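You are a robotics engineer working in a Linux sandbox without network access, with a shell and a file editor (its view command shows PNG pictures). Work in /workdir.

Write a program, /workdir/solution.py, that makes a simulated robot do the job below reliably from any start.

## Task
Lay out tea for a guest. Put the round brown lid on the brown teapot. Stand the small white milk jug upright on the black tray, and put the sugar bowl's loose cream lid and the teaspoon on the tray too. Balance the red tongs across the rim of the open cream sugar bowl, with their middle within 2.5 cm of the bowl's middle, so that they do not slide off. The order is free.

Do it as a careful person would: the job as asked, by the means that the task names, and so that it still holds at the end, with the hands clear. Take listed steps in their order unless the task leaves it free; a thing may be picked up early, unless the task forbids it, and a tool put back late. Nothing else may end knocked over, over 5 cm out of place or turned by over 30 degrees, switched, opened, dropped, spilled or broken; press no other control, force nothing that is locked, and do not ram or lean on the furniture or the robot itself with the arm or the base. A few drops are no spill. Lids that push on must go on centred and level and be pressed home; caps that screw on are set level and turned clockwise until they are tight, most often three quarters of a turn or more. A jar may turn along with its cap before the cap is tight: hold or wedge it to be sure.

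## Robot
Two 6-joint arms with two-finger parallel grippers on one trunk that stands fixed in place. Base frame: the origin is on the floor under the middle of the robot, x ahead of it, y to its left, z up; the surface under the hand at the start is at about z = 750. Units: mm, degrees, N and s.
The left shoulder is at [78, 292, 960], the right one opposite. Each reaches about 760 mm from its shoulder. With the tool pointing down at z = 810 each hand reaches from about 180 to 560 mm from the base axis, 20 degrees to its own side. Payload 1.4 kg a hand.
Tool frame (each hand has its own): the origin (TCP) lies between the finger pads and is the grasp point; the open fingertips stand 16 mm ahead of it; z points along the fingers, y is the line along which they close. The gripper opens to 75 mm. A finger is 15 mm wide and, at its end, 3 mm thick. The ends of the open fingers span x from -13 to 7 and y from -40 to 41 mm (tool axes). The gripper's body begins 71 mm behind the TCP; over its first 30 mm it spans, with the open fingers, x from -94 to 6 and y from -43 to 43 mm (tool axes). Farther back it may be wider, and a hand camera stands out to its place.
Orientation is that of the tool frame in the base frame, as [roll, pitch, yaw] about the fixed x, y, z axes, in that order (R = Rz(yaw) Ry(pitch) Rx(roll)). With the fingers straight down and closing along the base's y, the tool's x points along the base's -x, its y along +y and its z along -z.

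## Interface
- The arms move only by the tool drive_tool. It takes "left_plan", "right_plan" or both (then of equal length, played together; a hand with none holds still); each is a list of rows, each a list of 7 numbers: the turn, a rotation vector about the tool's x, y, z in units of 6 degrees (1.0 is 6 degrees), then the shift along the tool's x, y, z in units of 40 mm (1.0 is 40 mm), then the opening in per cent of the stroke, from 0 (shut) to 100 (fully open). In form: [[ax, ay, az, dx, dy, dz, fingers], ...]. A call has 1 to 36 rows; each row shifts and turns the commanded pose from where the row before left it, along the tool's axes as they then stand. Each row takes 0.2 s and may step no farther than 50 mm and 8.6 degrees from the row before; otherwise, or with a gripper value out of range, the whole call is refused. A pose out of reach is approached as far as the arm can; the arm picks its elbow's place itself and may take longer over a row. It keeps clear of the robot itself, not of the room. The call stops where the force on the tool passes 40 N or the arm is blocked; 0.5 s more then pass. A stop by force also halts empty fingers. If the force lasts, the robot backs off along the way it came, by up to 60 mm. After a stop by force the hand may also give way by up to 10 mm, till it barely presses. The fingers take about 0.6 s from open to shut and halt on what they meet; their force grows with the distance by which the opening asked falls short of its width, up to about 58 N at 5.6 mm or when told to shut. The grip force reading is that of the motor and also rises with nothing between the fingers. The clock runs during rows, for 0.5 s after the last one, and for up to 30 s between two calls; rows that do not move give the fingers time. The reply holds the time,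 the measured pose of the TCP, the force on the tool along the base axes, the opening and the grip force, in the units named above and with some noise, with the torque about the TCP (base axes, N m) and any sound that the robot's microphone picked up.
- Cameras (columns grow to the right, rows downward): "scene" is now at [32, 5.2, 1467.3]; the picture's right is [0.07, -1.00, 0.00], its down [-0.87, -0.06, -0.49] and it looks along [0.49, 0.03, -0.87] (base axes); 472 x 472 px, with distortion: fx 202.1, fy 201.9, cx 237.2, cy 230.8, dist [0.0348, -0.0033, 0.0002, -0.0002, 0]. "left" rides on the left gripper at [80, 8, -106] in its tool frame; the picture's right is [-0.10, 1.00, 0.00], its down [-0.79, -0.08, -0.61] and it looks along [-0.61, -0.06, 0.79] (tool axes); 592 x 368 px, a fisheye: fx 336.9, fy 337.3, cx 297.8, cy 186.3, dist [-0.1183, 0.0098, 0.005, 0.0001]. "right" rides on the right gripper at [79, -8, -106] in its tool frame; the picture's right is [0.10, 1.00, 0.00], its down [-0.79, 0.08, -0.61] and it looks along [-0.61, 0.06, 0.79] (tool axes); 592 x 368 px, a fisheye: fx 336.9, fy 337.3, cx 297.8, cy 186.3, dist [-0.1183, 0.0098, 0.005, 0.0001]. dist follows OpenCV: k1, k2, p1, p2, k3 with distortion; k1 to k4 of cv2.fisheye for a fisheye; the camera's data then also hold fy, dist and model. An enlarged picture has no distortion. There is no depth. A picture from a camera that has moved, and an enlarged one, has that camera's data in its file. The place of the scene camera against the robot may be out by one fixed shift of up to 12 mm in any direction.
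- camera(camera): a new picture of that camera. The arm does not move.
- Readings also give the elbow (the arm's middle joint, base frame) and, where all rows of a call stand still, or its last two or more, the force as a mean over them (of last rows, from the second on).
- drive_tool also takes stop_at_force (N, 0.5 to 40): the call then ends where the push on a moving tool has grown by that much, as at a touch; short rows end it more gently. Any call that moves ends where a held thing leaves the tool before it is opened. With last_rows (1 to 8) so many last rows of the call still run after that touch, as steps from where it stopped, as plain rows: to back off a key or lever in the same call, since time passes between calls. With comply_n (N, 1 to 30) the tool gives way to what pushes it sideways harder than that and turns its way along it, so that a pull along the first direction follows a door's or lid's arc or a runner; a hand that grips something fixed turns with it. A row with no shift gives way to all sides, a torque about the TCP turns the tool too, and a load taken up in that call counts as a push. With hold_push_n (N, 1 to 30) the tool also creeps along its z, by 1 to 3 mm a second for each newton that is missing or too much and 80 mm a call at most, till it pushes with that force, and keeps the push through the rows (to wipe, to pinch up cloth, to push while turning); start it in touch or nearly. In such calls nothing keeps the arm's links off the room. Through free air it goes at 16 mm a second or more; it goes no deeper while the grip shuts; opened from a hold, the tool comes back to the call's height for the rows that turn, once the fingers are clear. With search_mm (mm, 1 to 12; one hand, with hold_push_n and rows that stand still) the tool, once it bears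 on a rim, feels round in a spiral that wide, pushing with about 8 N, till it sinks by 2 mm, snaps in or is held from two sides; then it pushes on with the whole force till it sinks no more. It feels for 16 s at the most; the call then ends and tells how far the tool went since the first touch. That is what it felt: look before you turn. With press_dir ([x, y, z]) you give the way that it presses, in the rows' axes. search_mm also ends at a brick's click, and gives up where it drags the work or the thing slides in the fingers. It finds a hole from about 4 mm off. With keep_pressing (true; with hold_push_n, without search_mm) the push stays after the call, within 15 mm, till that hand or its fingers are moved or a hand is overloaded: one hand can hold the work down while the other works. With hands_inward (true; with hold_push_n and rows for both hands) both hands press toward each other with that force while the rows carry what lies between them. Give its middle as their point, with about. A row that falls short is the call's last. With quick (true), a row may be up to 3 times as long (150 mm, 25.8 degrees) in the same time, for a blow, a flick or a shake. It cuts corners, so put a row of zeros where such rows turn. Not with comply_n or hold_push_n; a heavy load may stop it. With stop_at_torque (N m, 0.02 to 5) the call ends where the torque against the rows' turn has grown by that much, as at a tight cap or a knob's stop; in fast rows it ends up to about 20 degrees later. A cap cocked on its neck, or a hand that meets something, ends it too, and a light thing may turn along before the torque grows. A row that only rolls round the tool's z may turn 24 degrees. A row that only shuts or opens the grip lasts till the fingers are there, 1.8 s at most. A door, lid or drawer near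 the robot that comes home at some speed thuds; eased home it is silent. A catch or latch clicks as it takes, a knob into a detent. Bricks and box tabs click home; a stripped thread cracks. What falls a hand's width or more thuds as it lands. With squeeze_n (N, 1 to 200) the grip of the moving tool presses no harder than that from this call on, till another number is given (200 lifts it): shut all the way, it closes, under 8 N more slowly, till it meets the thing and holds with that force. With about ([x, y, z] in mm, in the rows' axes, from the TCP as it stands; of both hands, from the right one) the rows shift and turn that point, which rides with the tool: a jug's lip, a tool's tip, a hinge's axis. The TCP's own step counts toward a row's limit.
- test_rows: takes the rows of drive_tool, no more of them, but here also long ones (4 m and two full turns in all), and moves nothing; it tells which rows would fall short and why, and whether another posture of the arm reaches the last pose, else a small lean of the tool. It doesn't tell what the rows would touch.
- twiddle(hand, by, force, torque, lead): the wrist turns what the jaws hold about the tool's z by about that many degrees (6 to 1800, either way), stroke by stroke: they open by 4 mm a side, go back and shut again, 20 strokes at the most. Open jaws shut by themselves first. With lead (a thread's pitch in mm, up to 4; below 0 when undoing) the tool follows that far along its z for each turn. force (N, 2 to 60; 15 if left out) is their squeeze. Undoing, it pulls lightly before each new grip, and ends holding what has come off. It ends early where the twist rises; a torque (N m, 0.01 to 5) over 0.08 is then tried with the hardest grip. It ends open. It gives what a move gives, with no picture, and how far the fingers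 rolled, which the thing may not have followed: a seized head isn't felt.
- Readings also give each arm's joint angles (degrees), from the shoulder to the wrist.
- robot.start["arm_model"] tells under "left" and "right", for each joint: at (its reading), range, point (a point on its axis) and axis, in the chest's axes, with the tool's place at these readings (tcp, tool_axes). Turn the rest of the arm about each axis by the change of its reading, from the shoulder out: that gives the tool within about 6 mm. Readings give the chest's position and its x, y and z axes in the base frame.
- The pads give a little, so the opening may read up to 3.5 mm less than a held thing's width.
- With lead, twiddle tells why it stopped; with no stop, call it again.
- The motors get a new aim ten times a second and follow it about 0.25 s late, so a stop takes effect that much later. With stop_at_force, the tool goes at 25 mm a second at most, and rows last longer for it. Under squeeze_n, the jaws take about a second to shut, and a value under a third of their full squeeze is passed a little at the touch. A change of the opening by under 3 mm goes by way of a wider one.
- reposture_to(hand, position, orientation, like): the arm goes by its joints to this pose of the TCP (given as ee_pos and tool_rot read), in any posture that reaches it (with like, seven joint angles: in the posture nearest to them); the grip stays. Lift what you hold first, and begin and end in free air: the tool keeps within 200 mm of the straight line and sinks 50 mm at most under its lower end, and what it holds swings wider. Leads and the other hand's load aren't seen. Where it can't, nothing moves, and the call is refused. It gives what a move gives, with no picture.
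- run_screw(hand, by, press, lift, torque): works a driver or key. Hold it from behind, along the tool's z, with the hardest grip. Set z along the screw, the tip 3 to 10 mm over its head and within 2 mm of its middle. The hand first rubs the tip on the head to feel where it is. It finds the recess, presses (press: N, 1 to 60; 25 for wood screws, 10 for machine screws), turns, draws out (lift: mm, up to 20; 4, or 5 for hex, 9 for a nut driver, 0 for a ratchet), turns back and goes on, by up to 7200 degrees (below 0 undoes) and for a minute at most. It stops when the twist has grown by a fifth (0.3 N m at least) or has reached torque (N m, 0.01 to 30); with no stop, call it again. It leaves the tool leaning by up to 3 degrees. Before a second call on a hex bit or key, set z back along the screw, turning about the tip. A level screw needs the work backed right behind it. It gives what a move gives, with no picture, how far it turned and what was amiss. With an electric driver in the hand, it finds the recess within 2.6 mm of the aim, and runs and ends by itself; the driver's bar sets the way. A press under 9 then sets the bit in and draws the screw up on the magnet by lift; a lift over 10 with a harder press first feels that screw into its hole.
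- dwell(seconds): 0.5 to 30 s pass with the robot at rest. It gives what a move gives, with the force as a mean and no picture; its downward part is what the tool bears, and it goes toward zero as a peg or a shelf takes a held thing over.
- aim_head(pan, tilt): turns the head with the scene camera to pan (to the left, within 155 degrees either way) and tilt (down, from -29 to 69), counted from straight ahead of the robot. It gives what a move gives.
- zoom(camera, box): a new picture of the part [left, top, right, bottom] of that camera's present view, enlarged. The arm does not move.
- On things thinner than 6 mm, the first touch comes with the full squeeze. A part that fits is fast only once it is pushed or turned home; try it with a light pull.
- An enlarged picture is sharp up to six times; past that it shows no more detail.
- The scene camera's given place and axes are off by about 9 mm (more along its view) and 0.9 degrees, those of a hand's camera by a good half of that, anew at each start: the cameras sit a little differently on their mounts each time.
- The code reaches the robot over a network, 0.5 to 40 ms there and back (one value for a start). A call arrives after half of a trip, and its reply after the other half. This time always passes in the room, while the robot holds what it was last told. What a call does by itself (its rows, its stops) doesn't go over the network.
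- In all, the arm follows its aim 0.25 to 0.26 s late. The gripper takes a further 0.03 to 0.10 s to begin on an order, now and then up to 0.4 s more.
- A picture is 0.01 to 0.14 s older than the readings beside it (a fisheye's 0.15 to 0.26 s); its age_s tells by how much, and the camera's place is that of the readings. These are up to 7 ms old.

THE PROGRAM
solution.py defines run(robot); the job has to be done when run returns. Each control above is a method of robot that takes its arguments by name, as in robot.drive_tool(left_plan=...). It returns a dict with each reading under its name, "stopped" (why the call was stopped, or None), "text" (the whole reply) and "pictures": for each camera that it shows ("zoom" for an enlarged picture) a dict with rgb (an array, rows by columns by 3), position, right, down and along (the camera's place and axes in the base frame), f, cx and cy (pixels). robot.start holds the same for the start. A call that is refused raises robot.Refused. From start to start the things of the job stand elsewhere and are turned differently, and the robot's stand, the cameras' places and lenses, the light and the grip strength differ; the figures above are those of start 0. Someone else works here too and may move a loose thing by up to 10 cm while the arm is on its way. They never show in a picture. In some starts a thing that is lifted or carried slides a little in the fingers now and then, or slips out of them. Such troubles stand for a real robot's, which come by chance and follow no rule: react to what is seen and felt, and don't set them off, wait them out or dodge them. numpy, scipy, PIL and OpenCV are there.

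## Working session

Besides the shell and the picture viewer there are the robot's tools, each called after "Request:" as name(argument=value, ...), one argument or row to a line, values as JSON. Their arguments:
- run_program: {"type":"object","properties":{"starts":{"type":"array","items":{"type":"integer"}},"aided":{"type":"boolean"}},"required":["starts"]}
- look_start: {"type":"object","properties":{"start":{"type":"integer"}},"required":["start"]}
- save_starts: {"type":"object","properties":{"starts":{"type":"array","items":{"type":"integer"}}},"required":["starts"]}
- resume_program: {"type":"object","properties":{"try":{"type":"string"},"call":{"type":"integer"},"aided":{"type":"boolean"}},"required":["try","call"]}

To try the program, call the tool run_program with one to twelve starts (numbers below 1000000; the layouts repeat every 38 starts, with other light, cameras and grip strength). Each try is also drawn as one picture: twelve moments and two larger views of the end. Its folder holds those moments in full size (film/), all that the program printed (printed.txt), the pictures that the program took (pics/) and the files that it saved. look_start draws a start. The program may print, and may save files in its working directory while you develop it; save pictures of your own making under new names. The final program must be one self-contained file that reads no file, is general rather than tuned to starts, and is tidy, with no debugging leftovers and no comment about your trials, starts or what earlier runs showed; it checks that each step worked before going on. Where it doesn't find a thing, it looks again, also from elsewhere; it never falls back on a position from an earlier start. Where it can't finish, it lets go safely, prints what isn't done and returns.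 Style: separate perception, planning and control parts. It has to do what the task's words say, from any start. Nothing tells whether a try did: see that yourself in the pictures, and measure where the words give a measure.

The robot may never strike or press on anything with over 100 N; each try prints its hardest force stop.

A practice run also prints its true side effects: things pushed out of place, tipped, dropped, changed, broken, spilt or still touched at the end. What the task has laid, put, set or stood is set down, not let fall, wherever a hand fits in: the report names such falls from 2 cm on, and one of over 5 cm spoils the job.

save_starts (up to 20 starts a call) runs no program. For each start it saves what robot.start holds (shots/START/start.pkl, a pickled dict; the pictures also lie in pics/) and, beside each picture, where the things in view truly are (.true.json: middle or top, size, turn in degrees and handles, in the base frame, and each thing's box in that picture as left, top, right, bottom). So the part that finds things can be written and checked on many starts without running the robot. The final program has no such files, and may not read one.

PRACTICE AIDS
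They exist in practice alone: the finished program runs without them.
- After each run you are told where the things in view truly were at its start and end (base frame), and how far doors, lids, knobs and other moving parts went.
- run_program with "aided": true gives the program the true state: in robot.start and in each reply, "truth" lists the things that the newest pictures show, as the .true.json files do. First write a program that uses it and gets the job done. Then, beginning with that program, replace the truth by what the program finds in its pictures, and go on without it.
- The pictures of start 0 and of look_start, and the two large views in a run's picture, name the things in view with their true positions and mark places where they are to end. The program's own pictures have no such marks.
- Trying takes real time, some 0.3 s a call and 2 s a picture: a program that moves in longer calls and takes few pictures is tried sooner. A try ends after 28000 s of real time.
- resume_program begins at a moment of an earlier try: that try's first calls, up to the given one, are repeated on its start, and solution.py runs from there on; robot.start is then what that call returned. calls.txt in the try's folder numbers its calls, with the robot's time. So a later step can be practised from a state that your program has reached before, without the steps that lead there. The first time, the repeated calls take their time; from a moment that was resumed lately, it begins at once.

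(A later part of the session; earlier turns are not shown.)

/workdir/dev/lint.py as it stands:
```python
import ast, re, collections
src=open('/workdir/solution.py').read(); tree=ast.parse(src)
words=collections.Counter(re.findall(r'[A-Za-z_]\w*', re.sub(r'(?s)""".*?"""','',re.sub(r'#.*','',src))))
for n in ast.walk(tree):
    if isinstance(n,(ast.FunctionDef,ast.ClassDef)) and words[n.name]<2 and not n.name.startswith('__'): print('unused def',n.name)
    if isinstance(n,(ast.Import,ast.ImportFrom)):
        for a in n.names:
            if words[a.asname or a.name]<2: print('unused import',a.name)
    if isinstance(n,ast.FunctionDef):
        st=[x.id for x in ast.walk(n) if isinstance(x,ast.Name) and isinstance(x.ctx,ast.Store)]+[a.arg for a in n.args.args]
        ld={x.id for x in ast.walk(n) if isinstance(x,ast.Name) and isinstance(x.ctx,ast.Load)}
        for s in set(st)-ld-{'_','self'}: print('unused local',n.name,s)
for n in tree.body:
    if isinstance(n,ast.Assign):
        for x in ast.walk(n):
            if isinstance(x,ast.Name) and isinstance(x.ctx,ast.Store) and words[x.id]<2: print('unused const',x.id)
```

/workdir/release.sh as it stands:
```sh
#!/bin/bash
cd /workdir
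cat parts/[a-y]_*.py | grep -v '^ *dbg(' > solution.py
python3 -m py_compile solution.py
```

View /workdir/runs/055_start531/film.png

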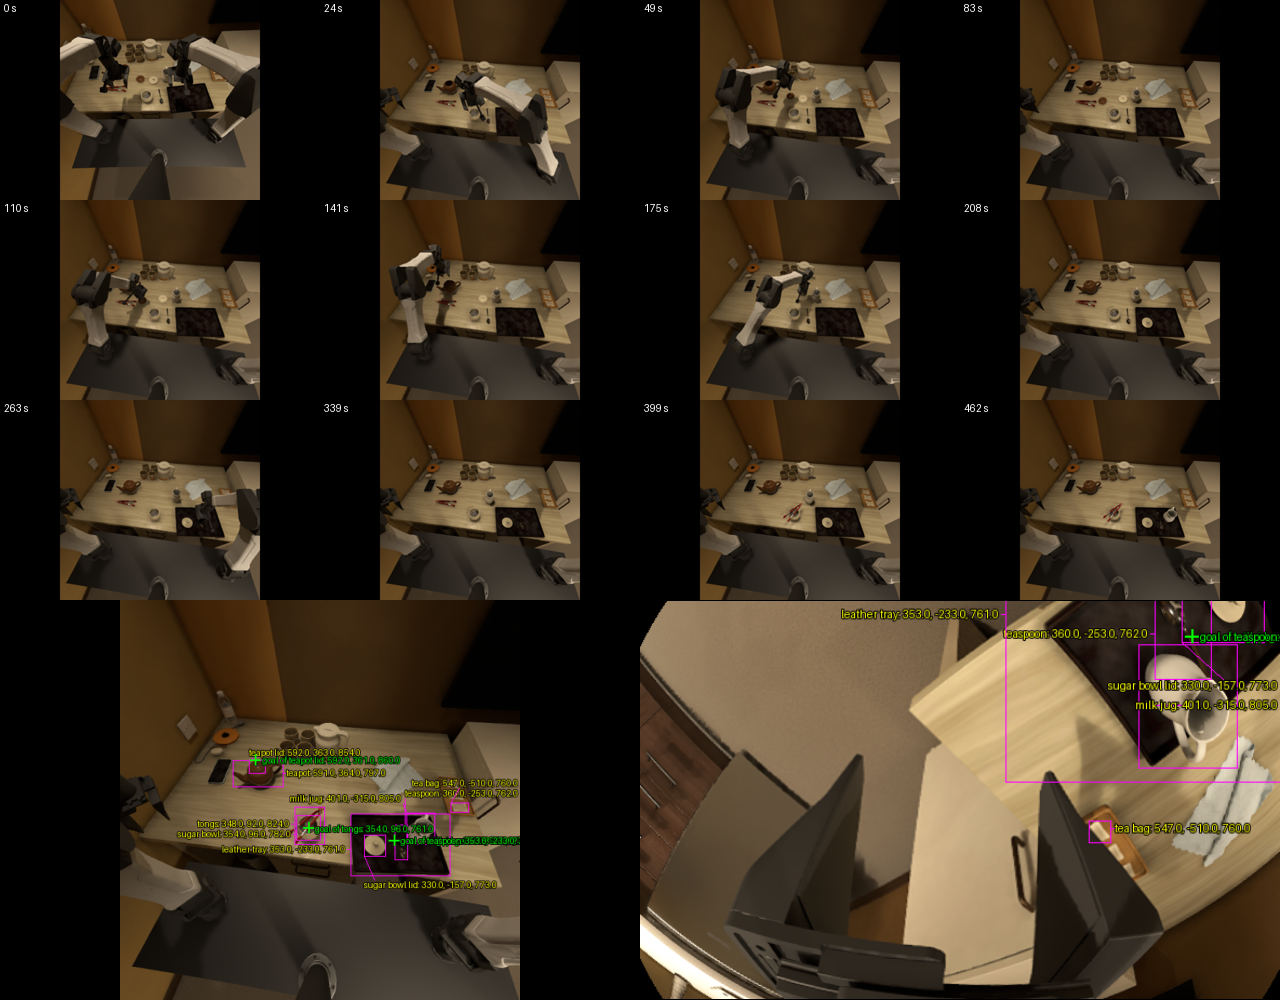

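```bash
cd /workdir; rm -rf parts_bak_5; cp -r parts parts_bak_5; ./release.sh; cp solution.py dev/release_055.py; python3 dev/lint.py; grep -n "dbg\|traceback\|open(\|pickle\|truth" solution.py; awk 'length>120' solution.py | wc -l; wc -l solution.py; sed -n 1,360p solution.py
```

```text
1695:    def open(self, hand, gap):
1839:        self.motors.open(self.hand, self.grip.gap)
0
2193 solution.py
"""Lay out tea for a guest with a two-armed robot.

The head camera finds the things on the desk, and the hand cameras guide each grasp and each setting down.
The parts of this file are geometry, models, perception, calibration, planning, control and the job itself.
Lengths are in mm and angles in degrees, in the robot's base frame unless stated.
"""
import copy
from collections import Counter
from contextlib import suppress
from dataclasses import dataclass, field, replace

import cv2
import numpy as np
from scipy.interpolate import CubicSpline
from scipy.spatial.transform import Rotation

# ======================================================================================
# Geometry
# ======================================================================================

HANDS = ('left', 'right')
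DESK = 750.0
UP = np.array([0.0, 0.0, 1.0])


def vec(*values):
    return np.array(values, float)


def turn(rotvec):
    """Rotation matrix of a rotation vector in degrees."""
    return cv2.Rodrigues(np.radians(np.asarray(rotvec, float)))[0]


def rotvec_of(matrix):
    return np.degrees(Rotation.from_matrix(matrix).as_rotvec())


def yawed(angle):
    return turn([0.0, 0.0, angle])


def heading(angle):
    """Level unit vector(s) at the given yaw."""
    a = np.radians(angle)
    return np.stack([np.cos(a), np.sin(a), 0 * a], -1)


def bearing(v):
    return np.degrees(np.arctan2(v[..., 1], v[..., 0]))


def wrap(angle):
    return (angle + 180.0) % 360.0 - 180.0


def level(v):
    return np.asarray(v, float) * [1.0, 1.0, 0.0]


def span(v):
    """Level length of vector(s)."""
    return np.hypot(v[..., 0], v[..., 1])


def unit(v):
    return v / (np.linalg.norm(v, axis=-1, keepdims=True) + 1e-9)


def ramp(x, zero, one):
    """0 at `zero`, 1 at `one`, straight between them and flat beyond."""
    return np.clip((x - zero) / (one - zero), 0.0, 1.0)


def line(a, b, count):
    return np.linspace(vec(*a), vec(*b), count)


def combinations(*axes):
    """Every combination of values, as one flat array for each axis."""
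    return [a.ravel().astype(float) for a in np.meshgrid(*axes)]


def block(xs, ys, zs):
    """The points of a grid."""
    return np.stack(combinations(xs, ys, zs), -1)


def pointing(yaw, pitch):
    """Tool axes with the fingers `pitch` off straight down towards `yaw`, closing level."""
    yaw, pitch = np.broadcast_arrays(np.radians(yaw), np.radians(pitch))
    cy, sy, cp, sp = np.cos(yaw), np.sin(yaw), np.cos(pitch), np.sin(pitch)
    return np.stack([np.stack([-cp * cy, -cp * sy, -sp], -1),
                     np.stack([-sy, cy, 0 * cy], -1),
                     np.stack([sp * cy, sp * sy, -cp], -1)], -1)


@dataclass
class Pose:
    """A place `p` and axes `R` (as columns)."""
    p: np.ndarray
    R: np.ndarray

    def __matmul__(self, other):
        return Pose(self.p + self.R @ other.p, self.R @ other.R)

    def inverse(self):
        return Pose(-self.R.T @ self.p, self.R.T)

    def apply(self, points):
        return np.asarray(points) @ self.R.T + self.p

    def local(self, points):
        return (np.asarray(points) - self.p) @ self.R

    def shifted(self, by):
        return Pose(self.p + by, self.R)

    def spun(self, angle):
        """The pose turned about the vertical through its own place."""
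        return Pose(self.p, yawed(angle) @ self.R)

    def angle_to(self, other):
        return np.linalg.norm(rotvec_of(self.R.T @ other.R))

    def toward(self, other, share):
        return Pose(self.p + share * (other.p - self.p), turn(share * rotvec_of(other.R @ self.R.T)) @ self.R)


STILL = Pose(np.zeros(3), np.eye(3))
ROUND = heading(np.arange(0.0, 360.0, 5.0))


def standing(x, y, z=DESK, yaw=0.0):
    return Pose(vec(x, y, z), yawed(yaw))


# ---- The arms: joints are base, shoulder, elbow, wrist pitch, wrist side and roll ----

SHOULDERS = {'left': vec(60, 300, 960), 'right': vec(60, -300, 960)}
SHOULDER_OUT, UPPER_ARM, FOREARM, WRIST_LINK = 20.0, 264.0, vec(245, 60), 74.0
WRIST_TO_TCP = vec(44, 0, 166.3)


def joints_for(hand, p, R):
    """Joint angles for TCP places and axes (any number), and by how many mm the arm could stretch further."""
    wrist = p - R @ WRIST_TO_TCP - SHOULDERS[hand]
    base = bearing(wrist)
    out, z = heading(base), R[..., 2]
    pitch = np.arctan2((z * out).sum(-1), -z[..., 2])
    side = np.arcsin(np.clip((z * heading(base + 90)).sum(-1), -1, 1))
    ahead = np.cos(pitch)[..., None] * out + np.sin(pitch)[..., None] * UP
    roll = np.arctan2(-(R[..., 1] * ahead).sum(-1), -(R[..., 0] * ahead).sum(-1))
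    r, h = span(wrist) - SHOULDER_OUT - WRIST_LINK * np.sin(pitch), wrist[..., 2] + WRIST_LINK * np.cos(pitch)
    a, b, d = UPPER_ARM, np.hypot(*FOREARM), np.hypot(r, h)
    bend = np.arccos(np.clip((d * d - a * a - b * b) / (2 * a * b), -1, 1))
    shoulder = np.arctan2(r, h) - np.arctan2(b * np.sin(bend), a + b * np.cos(bend))
    elbow = bend + np.arctan2(FOREARM[1], FOREARM[0])
    angles = [np.radians(base), shoulder, elbow, np.pi - pitch - shoulder - elbow, side, roll]
    return np.degrees(np.stack(angles, -1)), a + b - d


def pose_at(hand, joints):
    """The TCP's pose at the given joint angles."""
    base, shoulder, elbow, wrist, side, roll = joints
    slants = np.radians(np.cumsum([90, shoulder - 90, elbow, -90, 90 + wrist]))
    lengths = vec(SHOULDER_OUT, UPPER_ARM, *FOREARM, WRIST_LINK)
    R = pointing(base, 180 - shoulder - elbow - wrist) @ turn([-side, 0, 0]) @ turn([0, 0, -roll])
    return Pose(SHOULDERS[hand] + lengths @ np.sin(slants) * heading(base) + lengths @ np.cos(slants) * UP
                + R @ WRIST_TO_TCP, R)


# ======================================================================================
# Models of the things and of the gripper
# ======================================================================================

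TEAPOT, POT_LID, JUG, BOWL_LID, BOWL, TONGS, SPOON, TRAY = (
    'teapot', 'teapot lid', 'milk jug', 'sugar bowl lid', 'sugar bowl', 'tongs', 'teaspoon', 'tray')
LIDS = (POT_LID, BOWL_LID)
TRAY_HALF = vec(161, 112)
TRAY_FLOOR, TRAY_RIM = DESK + 5, DESK + 22
TONGS_MIDDLE = vec(1, 4, 0)
# How high the teapot bears its lid, and the sugar bowl the tongs.
POT_LID_SEAT, TONGS_SEAT = 84.0, 59.0
# The middle of the jug's belly, which is as far from its foot as from its side, and the tilt at which the jug lies.
JUG_BELLY, JUG_TILT = vec(0, 0, 37), 96


@dataclass(frozen=True)
class Ring:
    """The outer (side 1) or inner (side -1) outline of a ring-shaped bead; `layer` is higher inside it."""
    radius: float
    tube: float
    height: float
    side: int = 1
    layer: str = 'light'


RIMS = {
    POT_LID: (Ring(33.9, 2.5, 7.8, 1, 'red'),),
    BOWL_LID: (Ring(36.8, 2.3, 7.9),),
    TEAPOT: (Ring(33.7, 1.4, 89.3, -1, 'dark'),),
    BOWL: (Ring(37.2, 1.7, 63.3, -1, 'dark'), Ring(37.0, 1.7, 63.3)),
    JUG: (Ring(29.8, 1.4, 98.6, -1, 'dark'), Ring(29.3, 1.4, 98.6)),
}
# The lids' knobs, the teapot lid's skirt and the jug's foot.
BEADS = {
    POT_LID: (Ring(3.3, 6.0, 34.0), Ring(29.6, 1.0, 0.3)),
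    BOWL_LID: (Ring(3.8, 5.7, 30.3),),
    JUG: (Ring(28.0, 3.0, 3.0),),
}
# Heights and radii of each round thing's flank.
FLANKS = {
    POT_LID: ((10.5, 13, 16, 18.5, 20), (34.6, 29.7, 23.4, 15, 7)),
    BOWL_LID: ((10, 12, 14, 16, 17), (38, 32, 24, 15, 7)),
    TEAPOT: ((5, 15, 27, 39, 51, 63, 73, 81, 85), (41.9, 48.3, 55.1, 58.3, 58.3, 55.4, 52, 47.3, 42.5)),
    BOWL: ((8, 18, 28, 38, 48, 59), (35, 41.2, 44.4, 43.9, 41.4, 39.3)),
    JUG: ((8, 20, 32, 44, 56, 68, 80, 94), (31.5, 35, 37.5, 36.8, 34.2, 31.3, 29.6, 30)),
}


def lies_flat(pose):
    return pose.R[2, 2] > 0.997


def has_fallen(name, pose):
    return name == JUG and pose.R[2, 2] < 0.9


def yaw_of(pose):
    """The way that a thing's x axis points, or would point if the thing weren't tipped about its y axis."""
    return bearing(pose.R[:, 1]) - 90


def rim_centre(name, pose):
    return pose.apply(RIMS[name][0].height * UP)


def lid_on(teapot):
    return standing(*teapot.apply(POT_LID_SEAT * UP))


def on_tray(tray, points, margin=0.0):
    return bool(np.all(np.abs(tray.local(points)[..., :2]) < TRAY_HALF - 4 - margin))


def support_of(name, z):
    """The thing that bears another whose foot is at height z; None for the desk or the tray."""
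    return {POT_LID: TEAPOT, TONGS: BOWL}.get(name) if z > DESK + 30 else None


# ---- Room taken up by the things ----

def post(radius, top):
    return (0, 0, 0, 0, radius, top)


# Each thing as upright solids: the ends (x, y) of a stroke, its radius and its top, in the thing's frame.
SHAPES = {
    TEAPOT: [post(59, 68), post(53, 81), post(47, 89), post(37, 94), (55, 0, 98, 0, 8, 89), (-55, 0, -101, 0, 11, 95)],
    POT_LID: [post(36.5, 12), post(26, 19), post(10, 40)],
    BOWL_LID: [post(39.5, 12), post(26, 16), post(10, 36)],
    JUG: [post(37.5, 55), post(33, 72), post(31, 100), (36, 0, 71, 0, 7, 89), (-28, 0, -33, 0, 7, 100)],
    BOWL: [post(44.5, 50), post(40, 65)],
    TONGS: [(-86, 0, 77, 22, 8, 30), (-86, 0, 77, -22, 8, 30)],
    SPOON: [(-66, 0, 25, 0, 5, 13), (38, 0, 56, 0, 14, 14)],
    TRAY: [(-158, y, 158, y, 3, 22) for y in (-109, 109)] + [(x, -109, x, 109, 3, 22) for x in (-158, 158)],
}
JUG_HANDLE_AND_SPOUT = slice(3, 5)
ROBOT_BASE = np.array([(65, -460, 65, 460, 100, 905)], float)
# The desk top, and all the room over it in which a loose thing might stand.
DESK_TOP, ANYWHERE = (vec((400, 0, 400, 0, 900, DESK + top)) for top in (0, 85))


def solids_of(name, pose, parts=slice(None)):
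    if has_fallen(name, pose):
        foot, mouth = pose.apply(vec((0, 0, 35), (0, 0, 65)))
        return vec((*foot[:2], *mouth[:2], 55, max(foot[2], mouth[2]) + 42))
    shape = np.array(SHAPES[name], float)[parts]
    ends = [pose.apply(np.c_[shape[:, i:i + 2], 0 * shape[:, 0]])[:, :2] for i in (0, 2)]
    return np.c_[ends[0], ends[1], shape[:, 4], shape[:, 5] + pose.p[2]]


def obstacles(things, *left_out):
    solids = [solids_of(name, pose) for name, pose in things.items() if name not in left_out]
    return np.concatenate([ROBOT_BASE] + solids)


def beside_and_above(points, solids):
    """Level distance and height of points (..., n, 3) from each solid, as two (..., n, solids) arrays."""
    points, solids = points.astype(np.float32)[..., None], solids.astype(np.float32)
    x, y = points[..., 0, :] - solids[:, 0], points[..., 1, :] - solids[:, 1]
    dx, dy = solids[:, 2] - solids[:, 0], solids[:, 3] - solids[:, 1]
    share = np.clip((x * dx + y * dy) / (dx * dx + dy * dy + 1e-6), 0, 1)
    return np.sqrt((x - share * dx) ** 2 + (y - share * dy) ** 2) - solids[:, 4], points[..., 2, :] - solids[:, 5]


def clearance(points, solids):
    return np.maximum(*beside_and_above(points, solids)).min((-1, -2))


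def underside(name):
    """Points round the lower outline of a thing, in its own frame."""
    points = []
    for x0, y0, x1, y1, radius, _ in SHAPES[name]:
        stroke = line((x0, y0, 0), (x1, y1, 0), 1 + int(np.hypot(x1 - x0, y1 - y0) / 18))
        points.append((stroke[:, None] + radius * ROUND[::6 if len(stroke) == 1 else 18]).reshape(-1, 3))
    return np.concatenate(points)


# The spoon's lower outline from the end of its handle to the tip of its bowl.
SPOON_KEEL = np.r_[line((-68, 0, 0), (18, 0, 8), 29), line((21, 0, 7), (45, 0, 0), 9), line((48, 0, 0), (66, 0, 6), 7)]


def spoon_at_rest(pose, tray, balance):
    """How the spoon lies on desk, tray and the tray's rim, if its weight acts at x = `balance`."""
    inward = (TRAY_HALF - np.abs(tray.local(pose.apply(SPOON_KEEL))[:, :2])).min(1)
    lift = np.select([inward > 6, inward > 0], [TRAY_FLOOR, TRAY_RIM], DESK) - SPOON_KEEL[:, 2]
    x = SPOON_KEEL[:, 0]
    back, front = x < balance, x > balance
    slopes = (lift[front] - lift[back, None]) / (x[front] - x[back, None])
    heights = lift[back, None] + slopes * (balance - x[back, None])
    slope = slopes.flat[heights.argmax()]
    R = yawed(bearing(pose.R[:, 0])) @ turn([0, -np.degrees(np.arctan(slope)), 0])
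    return Pose(vec(*pose.p[:2], heights.max() - slope * balance), R)


# ---- The gripper, in tool axes ----

FULL_GAP = 75.0
PAD = vec(0, 0, 10)
FINGER_APEXES = np.array([(5.7, -39.3, 16.0), (5.7, 39.3, 16.0)])
# Sections of a finger: z, least and greatest x, and thickness.
FINGER = vec((16, -6, 6.5, 3), (0, -21, 6.5, 7.5), (-20, -40, 6.5, 13), (-40, -68, 6.5, 19), (-62, -94, 7, 26))


def finger_points(gap, sign):
    """Points along the edges of one finger, in tool axes."""
    z = np.r_[16:-63:-6.0]
    low, high, thick = (np.interp(-z, -FINGER[:, 0], FINGER[:, i]) for i in (1, 2, 3))
    return np.concatenate([np.c_[x, sign * (gap / 2 + y + 0 * z), z] for x in (low, high) for y in (0, thick)])


def hand_points(gap):
    """Points on the fingers, the gripper's body and its camera, in tool axes."""
    fingers = np.r_[finger_points(gap, -1)[::2], finger_points(gap, 1)[::2]]
    return np.r_[fingers, block(np.linspace(-94, 6, 5), np.linspace(-45, 45, 5), [-70]),
                 block([-94, -44, 6], [-45, 45], [-100]), block([-76, -12], [-32, 32], [-135, -170]),
                 block([70, 88, 106], [-22, 0, 22], [-92, -128]), block([25, 48], [-15, 15], [-104])]


# ======================================================================================
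# Perception
# ======================================================================================

class View:
    """A picture with its camera: projects points, casts rays and holds derived images."""

    def __init__(self, picture):
        self.rgb = np.asarray(picture['rgb'], np.float32)
```

```bash
cd /workdir; sed -n 360,860p solution.py
```

```text
        self.rgb = np.asarray(picture['rgb'], np.float32)
        u, _, v = np.linalg.svd(np.c_[picture['right'], picture['down'], picture['along']])
        self.pose = Pose(vec(*picture['position']), u @ v)
        self.focal = vec(picture['f'], picture.get('fy', picture['f']))
        self.centre = vec(picture['cx'], picture['cy'])
        self.dist = picture.get('dist')
        self.fisheye = picture.get('model') == 'fisheye'
        self.valid = np.ones(self.rgb.shape[:2], bool)
        self.layers = {}

    def seen_from(self, pose):
        """The same picture, taken to be seen from another camera pose."""
        other = copy.copy(self)
        other.pose = pose
        return other

    def project(self, points):
        q = self.pose.local(points)
        x, y, z, k = q[..., 0], q[..., 1], q[..., 2], self.dist
        if self.fisheye:
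            r = np.hypot(x, y)
            t = np.minimum(np.arctan2(r, z), 1.6)
            scale = t * (1 + k[0] * t**2 + k[1] * t**4 + k[2] * t**6 + k[3] * t**8) / np.maximum(r, 1e-9)
            u, v = x * scale, y * scale
        else:
            u, v = x / np.maximum(z, 1.0), y / np.maximum(z, 1.0)
            if k is not None:
                r2 = np.minimum(u * u + v * v, 5.0)
                scale = 1 + k[0] * r2 + k[1] * r2**2 + k[4] * r2**3
                u, v = (u * scale + 2 * k[2] * u * v + k[3] * (r2 + 2 * u * u),
                        v * scale + k[2] * (r2 + 2 * v * v) + 2 * k[3] * u * v)
        return np.stack([u, v], -1) * self.focal + self.centre

    def rays(self, pixels):
        n, k = (np.atleast_2d(pixels) - self.centre) / self.focal, self.dist
        if self.fisheye:
            r = np.linalg.norm(n, axis=1)
            t = r.copy()
            for _ in range(20):
                t = r / (1 + k[0] * t**2 + k[1] * t**4 + k[2] * t**6 + k[3] * t**8)
            d = np.c_[n * (np.sin(t) / np.maximum(r, 1e-9))[:, None], np.cos(t)]
        else:
            if k is not None:
                n = cv2.undistortPoints(n[:, None], np.eye(3), np.array(k))[:, 0]
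            d = np.c_[n, np.ones(len(n))]
        return d / np.linalg.norm(d, axis=1)[:, None] @ self.pose.R.T

    def at_height(self, pixels, z):
        d = self.rays(pixels)
        return self.pose.p + d * ((z - self.pose.p[2]) / d[:, 2])[:, None]

    def shows(self, pixels, border=1):
        height, width = self.valid.shape
        u, v = pixels[..., 0], pixels[..., 1]
        inside = (u >= border) & (u <= width - 1 - border) & (v >= border) & (v <= height - 1 - border)
        return inside & self.valid[np.clip(v, 0, height - 1).astype(int), np.clip(u, 0, width - 1).astype(int)]

    def layer(self, name, spread=0.0):
        """One colour feature as an image, blurred by `spread`, on a log scale on which the desk is about zero."""
        if (name, spread) not in self.layers:
            image = blur(self.layer(name), spread) if spread else LAYERS[name](self)
            self.layers[name, spread] = np.ascontiguousarray(image, np.float32)
        return self.layers[name, spread]

    def values(self, name, points):
        """A layer's values at 3D points; NaN where they are out of view."""
        pixels = self.project(points)
        return np.where(self.shows(pixels), sample(self.layer(name), pixels), np.nan)

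    def without(self, layer):
        """The same view with the places where a layer is high marked as not valid."""
        other = copy.copy(self)
        other.valid = self.valid & (cv2.dilate(self.layer(layer), np.ones((7, 7))) < 0.5)
        return other


def sample(image, pixels):
    grid = np.clip(pixels, -9, 9999).astype(np.float32).reshape(-1, pixels.shape[-2], 2)
    found = cv2.remap(image, grid[..., 0], grid[..., 1], cv2.INTER_LINEAR, borderMode=cv2.BORDER_REPLICATE)
    return found.reshape(pixels.shape[:-1] + image.shape[2:])


def blur(image, sigma):
    return cv2.GaussianBlur(image, (0, 0), sigma)


def log_colour(view):
    """Log colour relative to the desk, which is the commonest of the brighter colours."""
    pixels = view.rgb[view.valid][::7]
    desk = np.median(pixels[pixels.sum(1) >= np.percentile(pixels.sum(1), 45)], 0)
    return np.log((blur(view.rgb, 0.8) / desk + 0.07) / 1.07)


def glints(view):
    """Where a small highlight on something dark is near."""
    light, patch = view.layer('light'), cv2.getStructuringElement(cv2.MORPH_ELLIPSE, (13, 13))
    ground = cv2.morphologyEx(light, cv2.MORPH_OPEN, patch)
    return cv2.dilate(ramp(light - ground, 0.4, 0.9) * ramp(light, -0.6, -0.1) * ramp(ground, -0.4, -0.7), patch)


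def edge_directions(view, faint):
    """Edges as (cos, sin) of twice their normal's angle, at most of unit length; `faint` ones get half that."""
    dy, dx = np.gradient(view.layer('colour'), axis=(0, 1))
    dx, dy = (np.dstack([d / 1.7, 1.15 * (d - d.mean(2, keepdims=True))]) for d in (dx, dy))
    xx, yy, xy = (blur((a * b).sum(2), 1.0) for a, b in ((dx, dx), (dy, dy), (dx, dy)))
    return np.dstack([xx - yy, 2 * xy]) / (xx + yy + faint**2)[..., None] * view.valid[..., None]


LAYERS = {
    'colour': log_colour,
    'light': lambda v: np.log(np.exp(v.layer('colour')).mean(2)),
    'dark': lambda v: -v.layer('light'),
    'red': lambda v: v.layer('colour')[..., 0] - v.layer('colour')[..., 1],
    'blue': lambda v: v.layer('colour')[..., 2] - v.layer('colour')[..., 0],
    'brown': lambda v: ramp(v.layer('red'), 0.15, 0.3) * ramp(v.layer('blue'), -0.25, -0.45),
    'scarlet': lambda v: ramp(v.layer('red'), 0.6, 1.1),
    'red, not brown': lambda v: ramp(2 * v.layer('red') + v.layer('blue'), 0.3, 0.65),
    'black': lambda v: ramp(v.layer('light'), -0.8, -1.4),
    'china': lambda v: ramp(v.layer('blue'), 0.03, 0.15) + 0.5 * ramp(v.layer('light'), 0.0, 0.3),
    'edges': lambda v: edge_directions(v, 0.02),
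    'bold edges': lambda v: edge_directions(v, 0.08),
    'glint': glints,
}


def plan_view(views, eye, x_range, y_range, step=1.0, z=DESK):
    """Redraw views that share one eye as if it looked straight down; a pixel is `step` mm at height z."""
    xs, ys = np.arange(x_range[1], x_range[0], -step), np.arange(y_range[1], y_range[0], -step)
    grid = np.stack(np.broadcast_arrays(xs[:, None], ys[None, :], z), -1)
    total, weight = np.zeros(grid.shape, np.float32), np.zeros(grid.shape[:2], np.float32)
    for view in views:
        pixels = view.project(grid)
        size = vec(*view.rgb.shape[1::-1])
        inward = np.minimum(pixels, size - pixels).min(-1)
        w = view.shows(pixels) * np.clip(inward / 20, 0.01, 1) * (view.focal[0] / 200) ** 4
        total += w[..., None] * sample(view.rgb, pixels)
        weight += w
    plan = View(dict(rgb=total / np.maximum(weight, 1e-9)[..., None], position=eye,
                     right=[0, -1, 0], down=[-1, 0, 0], along=[0, 0, -1], f=(eye[2] - z) / step,
                     cx=(ys[0] - eye[1]) / step, cy=(xs[0] - eye[0]) / step))
    plan.valid = weight > 0
    return plan


def match_exposure(tile, overview):
    """Scale an enlarged picture's colours to those of the whole picture."""
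    height, width = tile.rgb.shape[:2]
    pixels = np.stack(np.meshgrid(np.arange(4.0, width, 8), np.arange(4.0, height, 8)), -1)
    there = overview.project(tile.pose.p + 1000 * tile.rays(pixels.reshape(-1, 2))).reshape(pixels.shape)
    own = sample(blur(tile.rgb, 3), pixels).reshape(-1, 3)
    other = sample(overview.rgb, there).reshape(-1, 3)
    good = (np.minimum(own, other).min(1) > 25) & (np.maximum(own, other).max(1) < 240)
    if good.sum() > 50:
        tile.rgb = tile.rgb * np.median(other[good] / own[good], 0)


# ---- Round things are found and measured by their outlines ----

def ring_contour(ring, eye):
    """Where sight lines from an eye graze a ring, and the normals there; all in the thing's frame."""
    around = ROUND if ring.radius > 10 else ROUND[::3]
    circle = ring.radius * around + ring.height * UP
    sight = circle - eye
    normals = unit(np.abs(sight[:, 2:]) * around - np.sign(sight[:, 2:]) * (sight * around).sum(1, keepdims=True) * UP)
    return circle + ring.side * ring.tube * normals, normals


def flank_contour(flank, eye):
    profile = CubicSpline(*flank)
    z = np.linspace(flank[0][0], flank[0][-1], 26)
    radius, slope = profile(z), profile(z, 1)
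    cosine = (radius - slope * (z - eye[2])) / span(eye)
    grazed = np.tile(np.abs(cosine) < 1, 2)
    angle = np.degrees(np.arccos(np.clip(cosine, -1, 1)))
    around = heading(bearing(eye) + np.r_[angle, -angle])[grazed]
    z, radius, slope = (np.tile(a, 2)[grazed, None] for a in (z, radius, slope))
    return radius * around + z * UP, unit(around - slope * UP)


def hidden_by(name, pose, eye, points, margin):
    """Which points a round thing's body, grown by `margin`, hides from an eye."""
    (heights, radii), rim = FLANKS[name], RIMS[name][0]
    if name in LIDS:
        heights, radii = (0, 6, 6.5, *heights, 40), (32, 32, rim.radius + rim.tube, *radii, 7)
    probes = pose.local(points + np.arange(2, 130, 1.5)[:, None, None] * unit(eye - points))
    outside = np.maximum(np.maximum(heights[0] - probes[..., 2], probes[..., 2] - heights[-1]),
                         span(probes) - np.interp(probes[..., 2], heights, radii))
    return outside.min(0) < margin


def contours(view, name, pose, close, before=()):
    """A round thing's outlines as (layer, points, normals) in its own frame.

    From afar these are its rims. From close by they are all its outlines that neither the thing itself nor the
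    (name, pose) pairs in `before` hide, and they may be lighter or darker than their background.
    """
    eye = pose.local(view.pose.p)
    if not close:
        return [(ring.layer, *ring_contour(ring, eye)) for ring in RIMS[name]]
    parts = [ring_contour(ring, eye) for ring in RIMS[name] + BEADS.get(name, ())] + [flank_contour(FLANKS[name], eye)]
    points, normals = map(np.concatenate, zip(*parts))
    hidden = hidden_by(name, pose, view.pose.p, pose.apply(points), -1.0)
    for other in before:
        hidden |= hidden_by(*other, view.pose.p, pose.apply(points), 1.5)
    return [('colour', points[~hidden], normals[~hidden])]


def drawn(view, pose, points, normals):
    """The pixels of contour points and their normals in the picture."""
    pixels = view.project(pose.apply(points))
    return pixels, unit(view.project(pose.apply(points + 0.1 * normals)) - pixels)


def outline(view, ring, pose):
    return drawn(view, pose, *ring_contour(ring, pose.local(view.pose.p)))


def trace(view, layer, pixels, normals, reach):
    """The offsets along their normals of the steps in the picture near some pixels; NaN where there is none."""
    steps = np.arange(-reach - 1, reach + 1.01, 0.5)
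    probes = pixels[:, None] + steps[None, :, None] * normals[:, None]
    along = normals[:, None, ::-1] * [1, -1]
    sideways = (-1.5, 0, 1.5) if layer == 'colour' else (0,)
    profile = np.mean([sample(view.layer(layer), probes + side * along) for side in sideways], 0)
    fall = profile[:, :-2] - profile[:, 2:]
    if layer == 'colour':
        fall = np.sqrt((fall**2).mean(-1) + 4 * fall.var(-1))
    best = np.argmax(fall * np.exp(-0.5 * (steps[1:-1] / reach) ** 2), 1)
    rows, inner = np.arange(len(fall)), np.clip(best, 1, fall.shape[1] - 2)
    before, peak, after = fall[rows, inner - 1], fall[rows, inner], fall[rows, inner + 1]
    fine = np.clip(0.5 * (before - after) / np.minimum(before - 2 * peak + after, -1e-6), -1, 1)
    good = view.shows(probes).all(1) & (best == inner) & (peak > 0.015)
    return np.where(good, steps[1:-1][inner] + 0.5 * fine, np.nan)


@dataclass
class Sighting:
    """A round thing as measured in one view, and the share of its outlines that the picture bears out."""
    pose: Pose
    support: float


def fit_round(view, name, guess, rise=0.0, lean=0.0, close=False, before=()):
    """Fit a round thing's pose to its outlines; `rise` (mm) and `lean` (degrees) say how far those may differ."""
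    pivot = RIMS[name][0].height * UP
    spread = vec(20.0, 20.0, max(rise, 0.01), max(lean, 0.01), max(lean, 0.01))

    def posed(x):
        x = x * spread
        R = guess.R @ turn([x[3], x[4], 0.0])
        return Pose(guess.apply(pivot + x[:3]) - R @ pivot, R)

    def gaps(x):
        return ((view.project(posed(x).apply(points)) - found) * across).sum(1)

    x = np.zeros(5)
    for reach in (5, 3, 2):
        traced = []
        for layer, points, normals in contours(view, name, posed(x), close, before):
            pixels, across = drawn(view, posed(x), points, normals)
            traced.append((points, across, pixels + trace(view, layer, pixels, across, reach)[:, None] * across))
        points, across, found = map(np.concatenate, zip(*traced))
        count, good = len(points), np.isfinite(found[:, 0])
        points, across, found = points[good], across[good], found[good]
        for _ in range(4):
            miss = gaps(x)
            slope = np.stack([gaps(x + 0.01 * e) - miss for e in np.eye(5)], 1) / 0.01
            weight = 2 / (1 + (miss / (0.3 * reach)) ** 2)
            x -= np.linalg.solve(slope.T * weight @ slope + np.eye(5), slope.T @ (weight * miss) + x)
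    return Sighting(posed(x), (np.abs(gaps(x)) < 0.9).sum() / count)


def edge_weights(view, pose, points, normals):
    """What an image of edge directions holds where its edges run along an outline."""
    x, y = drawn(view, pose, points, normals)[1].T
    return np.c_[x * x - y * y, 2 * x * y]


def weighted_mean(view, image, points, weights):
    """The mean of an image times weights over points (..., n, 3); it counts for less where few are in view."""
    pixels = view.project(points)
    shown = view.shows(pixels)
    values = (sample(image, pixels).reshape(*shown.shape, -1) * weights).sum(-1)
    return (values * shown).sum(-1) / np.maximum(shown.sum(-1), 0.6 * len(weights))


def agreement(view, name, pose, before=(), shifts=np.zeros((1, 3)), spread=0.5):
    """How well a close view's edges run along a round thing's outlines, up to 1, for each shift of the thing."""
    _, points, normals = contours(view, name, pose, True, before)[0]
    return weighted_mean(view, view.layer('edges', spread), pose.apply(points) + shifts[:, None],
                         edge_weights(view, pose, points, normals))


def sight_close(view, name, guess, reach, rise=4.0, lean=0.5, before=()):
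    """The best sighting of a round thing within `reach` mm of a guess in a hand view."""
    steps = np.arange(-reach, reach + 0.1, 2.0)
    shifts = block(steps, steps, np.arange(-1.5 * rise, 1.5 * rise + 0.1, 2))
    votes = agreement(view, name, guess, before, shifts, 2.0) - 0.016 * (shifts[:, 2] / max(rise, 1)) ** 2
    found = []
    for _ in range(3):
        shift = shifts[votes.argmax()]
        votes[np.linalg.norm(shifts - shift, axis=1) < 7] = -1
        pose = fit_round(view, name, guess.shifted(shift), rise, lean, True, before).pose
        found.append(Sighting(pose, agreement(view, name, pose, before)[0]))
    return max(found, key=lambda seen: seen.support)


def slopes(view, layer):
    """Directions in which a layer falls, as two images of at most unit length."""
    key = 'slopes ' + layer
    if key not in view.layers:
        dy, dx = np.gradient(view.layer(layer, 1.2))
        length = np.hypot(dx, dy) + 0.012
        view.layers[key] = np.stack([-dx, -dy]) / length * view.valid
    return view.layers[key]


def rim_votes(view, name, pose, reach=None):
    """How well the rim fits, from -1 to 1, when shifted by whole pixels; the middle is the unshifted rim.

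    With no `reach` the result is as large as the picture and holds the fit of a rim centred on each pixel.
    """
    votes = 0.0
    for ring in RIMS[name]:
        pixels, normals = outline(view, ring, pose)
        middle = np.round(view.project(pose.apply(ring.height * UP))).astype(int)
        offsets = np.clip(np.round(pixels).astype(int) - middle, -300, 300)
        half = np.abs(offsets).max()
        for image, weights in zip(slopes(view, ring.layer), normals.T):
            kernel = np.zeros((2 * half + 1,) * 2, np.float32)
            np.add.at(kernel, (offsets[:, 1] + half, offsets[:, 0] + half), weights / len(ROUND) / len(RIMS[name]))
            if reach is None:
                votes = votes + cv2.filter2D(image, -1, kernel, borderType=cv2.BORDER_CONSTANT)
            else:
                size = 2 * (reach + half) + 1
                shift = np.float32([[1, 0, reach + half - middle[0]], [0, 1, reach + half - middle[1]]])
                votes = votes + cv2.matchTemplate(cv2.warpAffine(image, shift, (size, size)), kernel, cv2.TM_CCORR)
    return votes


def peaks(image, count, apart):
    """The pixels of the highest values, at least `apart` pixels from each other."""
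    image, found = image.copy(), []
    for _ in range(count):
        pixel = cv2.minMaxLoc(image)[3]
        found.append(vec(*pixel))
        cv2.circle(image, pixel, apart, -9.0, -1)
    return found


def disc_colour(view, pose, height, inner, outer):
    """Median light, red and blue over a ring-shaped patch of a thing."""
    points = pose.apply(np.linspace(inner, outer, 6)[:, None, None] * ROUND[::2] + height * UP)
    return vec(*[np.nanmedian(np.r_[view.values(name, points).ravel(), 0]) for name in ('light', 'red', 'blue')])


# Lowest and highest light, red and blue inside each rim.
RIM_COLOURS = {
    POT_LID: ((-1.25, 0.23, -1.0), (-0.3, 0.5, -0.45)),
    BOWL_LID: ((0.05, -0.15, 0.02), (0.8, 0.03, 0.25)),
    TEAPOT: ((-3.0, 0.1, -1.2), (-1.6, 0.9, -0.1)),
    BOWL: ((-1.1, -0.12, -0.2), (0.0, 0.08, 0.3)),
    JUG: ((-1.2, -0.12, 0.04), (-0.1, 0.04, 0.35)),
}


def has_colour(view, name, pose, height):
    lowest, highest = RIM_COLOURS[name]
    colour = disc_colour(view, pose, height, 8, RIMS[name][0].radius - 7)
    return np.all(colour > lowest) and np.all(colour < highest)


def find_round(plan, name, others=()):
    """The likeliest pose of a round thing anywhere on the desk in a plan view, but not at one of `others`; or None."""
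    height = RIMS[name][0].height
    votes = rim_votes(plan, name, standing(*plan.pose.p[:2]))
    best, best_score = None, 0.38
    for pixel in peaks(votes, 12, 20):
        pose = standing(*plan.at_height(pixel, DESK + height)[0, :2])
        if has_colour(plan, name, pose, height) and all(span(pose.p - other.p) > 45 for other in others):
            pose = fit_round(plan, name, pose).pose
            score = agreement(plan, name, pose, spread=1.0)[0]
            if score > best_score:
                best, best_score = standing(*pose.p[:2]), score
    return best


# ---- Other things are found by stencils: points that lie on them and points that lie beside them ----

def oval(x, along, across, z, count):
    return vec(x, 0, z) + heading(np.arange(count) * 360.0 / count) * [along, across, 0]


def both_sides(points):
    return np.r_[points, points * [1, -1, 1]]


def sides(weight, points):
    """An outline along a line of points and its mirror image."""
    return weight, both_sides(points), both_sides(unit(np.cross(UP, np.gradient(points, axis=0))))


def frame(half_x, half_y, z):
    side = np.r_[line((-half_x, half_y, z), (half_x, half_y, z), 24), line((half_x, 0, z), (half_x, half_y, z), 8),
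                 line((-half_x, 0, z), (-half_x, half_y, z), 8)]
    return both_sides(side)


@dataclass(frozen=True, eq=False)
class Stencil:
    """Groups of (layer, weight, points) and outlines as (weight, points, normals), in the thing's frame."""
    groups: tuple
    outlines: tuple = ()

    def terms(self, view, pose):
        """(layer, points, weights) for a thing at a pose; its score is the sum of their weighted means."""
        areas = [(layer, pose.apply(points), np.full((len(points), 1), weight))
                 for layer, weight, points in self.groups]
        edges = [('bold edges', pose.apply(points), weight * edge_weights(view, pose, points, normals))
                 for weight, points, normals in self.outlines]
        return areas + edges

    def score(self, view, pose, shifts, spins):
        """Scores of a pose for every shift (n, 3) and turn about the vertical (m,), as an (m, n) array."""
        return np.stack([sum(weighted_mean(view, view.layer(layer), points + shifts[:, None], weights)
                             for layer, points, weights in self.terms(view, pose.spun(spin))) for spin in spins])

    def refine(self, view, guess, reach, swing):
        """The best pose and its score within `reach` mm and `swing` degrees of a guess."""
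        pose = guess
        for _ in range(3):
            steps = np.linspace(-reach, reach, 2 * int(np.clip(reach / 2, 3, 12)) + 1)
            spins = np.linspace(-swing, swing, 2 * int(np.clip(swing / 2.5, 2, 8)) + 1)
            shifts = block(steps, steps, [0])
            scores = self.score(view, pose, shifts, spins)
            i, j = np.unravel_index(scores.argmax(), scores.shape)
            pose = pose.spun(spins[i]).shifted(shifts[j])
            reach, swing = steps[1] - steps[0], spins[1] - spins[0]
        return pose, scores.max()

    def search(self, plan, z, yaws, shrink=2, count=3):
        """The best few (pose, score) anywhere in a plan view, best first."""
        middle, half = vec(*plan.pose.p[:2], z), (250 if shrink > 2 else 120) // shrink
        size, images, maps = 2 * half + 1, {}, []
        for layer in {term[0] for term in self.terms(plan, standing(*middle))}:
            image = np.atleast_3d(plan.layer(layer)) * plan.valid[..., None]
            images[layer] = [blur(channel, 0.8 * shrink)[::shrink, ::shrink].copy() for channel in cv2.split(image)]
        for yaw in yaws:
            kernels = {layer: np.zeros((size, size, len(images[layer])), np.float32) for layer in images}
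            for layer, points, weights in self.terms(plan, standing(*middle, yaw)):
                offsets = np.round((plan.project(points) - plan.project(middle)) / shrink).astype(int) + half
                np.add.at(kernels[layer], (offsets[:, 1], offsets[:, 0]), weights / len(points))
            maps.append(sum(cv2.filter2D(image, -1, kernel, borderType=cv2.BORDER_CONSTANT)
                            for layer in images for image, kernel in zip(images[layer], cv2.split(kernels[layer]))))
        found = []
        for pixel in peaks(np.max(maps, 0), count, 14 // shrink + 5):
            yaw = yaws[np.argmax([m[int(pixel[1]), int(pixel[0])] for m in maps])]
            found.append(self.refine(plan, standing(*plan.at_height(pixel * shrink, z)[0], yaw), 14, 5))
        return sorted(found, key=lambda item: -item[1])


# The tongs' red hinge end and tips, and the ground round them and between their arms.
TONGS_RED = np.r_[both_sides(np.r_[line((-62, 7, 17), (18, 16, 17), 20), line((56, 21, 17), (78, 22, 17), 8)]),
                  line((-88, 0, 17), (-68, 0, 17), 6)]
TONGS_GROUND = np.r_[both_sides(np.r_[line((-62, 19, 17), (18, 28, 17), 10), line((30, 18, 17), (42, 19, 17), 4),
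                                      line((92, 16, 17), (92, 28, 17), 3)]),
                     line((0, 0, 17), (80, 0, 17), 10), line((-102, -4, 17), (-102, 4, 17), 3)]
SPOON_HANDLE = np.r_[line((-66, 4.8, 3), (-40, 4, 5), 7), line((-36, 3.9, 5), (18, 2.2, 10), 12)]
SPOON_BOWL = oval(46, 23, 14, 11, 28)[1:13]
STENCILS = {
    TONGS: Stencil((('scarlet', 1.0, TONGS_RED), ('scarlet', -0.5, TONGS_GROUND))),
    SPOON: Stencil((('glint', 0.2, oval(46, 5, 3, 5, 6)), ('scarlet', -1.5, oval(46, 12, 7, 5, 12))),
                   (sides(0.5, SPOON_HANDLE), sides(0.5, SPOON_BOWL), sides(-0.2, line((-96, 4, 2), (-78, 4, 2), 5)))),
    TRAY: Stencil((('black', 0.5, frame(*TRAY_HALF - 4, 14)), ('black', 0.5, frame(*TRAY_HALF - 14, 10)),
                   ('black', -0.4, frame(*TRAY_HALF + 5, 14)), ('black', -0.3, frame(*TRAY_HALF + 16, 10)))),
}

# Tongs that have fallen may stand on one arm; the other then shows as a broad band.
TONGS_BAND = np.concatenate([line((-55, y, 22), (18, y, 36), 10) for y in (-8, 0, 8)]
                            + [line((62, 0, 45), (78, 0, 48), 6)])
TONGS_BAND_GROUND = both_sides(np.r_[line((-55, 20, 22), (18, 20, 36), 10), line((34, 0, 39), (46, 0, 42), 3),
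                                     line((92, 2, 51), (92, 10, 51), 2)])
TONGS_ON_SIDE = Stencil((('scarlet', 1.0, TONGS_BAND), ('scarlet', -0.5, TONGS_BAND_GROUND)))

# Handles and spouts tell which way the teapot and the jug are turned.
POT_HANDLE = vec((64, 0, 82), (78, 0, 83), (91, 0, 77), (99, 0, 64), (99, 0, 50), (90, 0, 37), (76, 0, 29))
POT_SPOUT = line((-66, 0, 44), (-103, 0, 89), 7)
JUG_HANDLE = vec((38, 0, 84), (48, 0, 86), (58, 0, 83), (67, 0, 74), (71, 0, 62), (68, 0, 50), (58, 0, 39))
JUG_SPOUT = both_sides(line((-37.5, 1, 98.5), (-32, 8.5, 98.5), 5))
YAW_STENCILS = {
    TEAPOT: Stencil((('brown', 1.0, POT_HANDLE), ('brown', 1.0, POT_SPOUT),
                     ('brown', -0.4, both_sides(np.r_[POT_HANDLE[2:5], POT_SPOUT[3:]] + [0, 20, 0])))),
    JUG: Stencil((('china', 0.2, JUG_HANDLE), ('china', -0.15, both_sides(JUG_HANDLE + [0, 13, 0])),
                  ('light', 1.0, JUG_SPOUT), ('light', -1.0, line((-29, -5, 98.5), (-29, 5, 98.5), 5))),
                 (sides(0.6, line((-37, 2, 99), (-27, 14, 99), 7)),
                  sides(-0.6, line((-29.5, 1, 99), (-29, 6, 99), 3)))),
}


def find_yaw(plan, name, place):
    yaws = np.arange(0.0, 360.0, 3.0)
```

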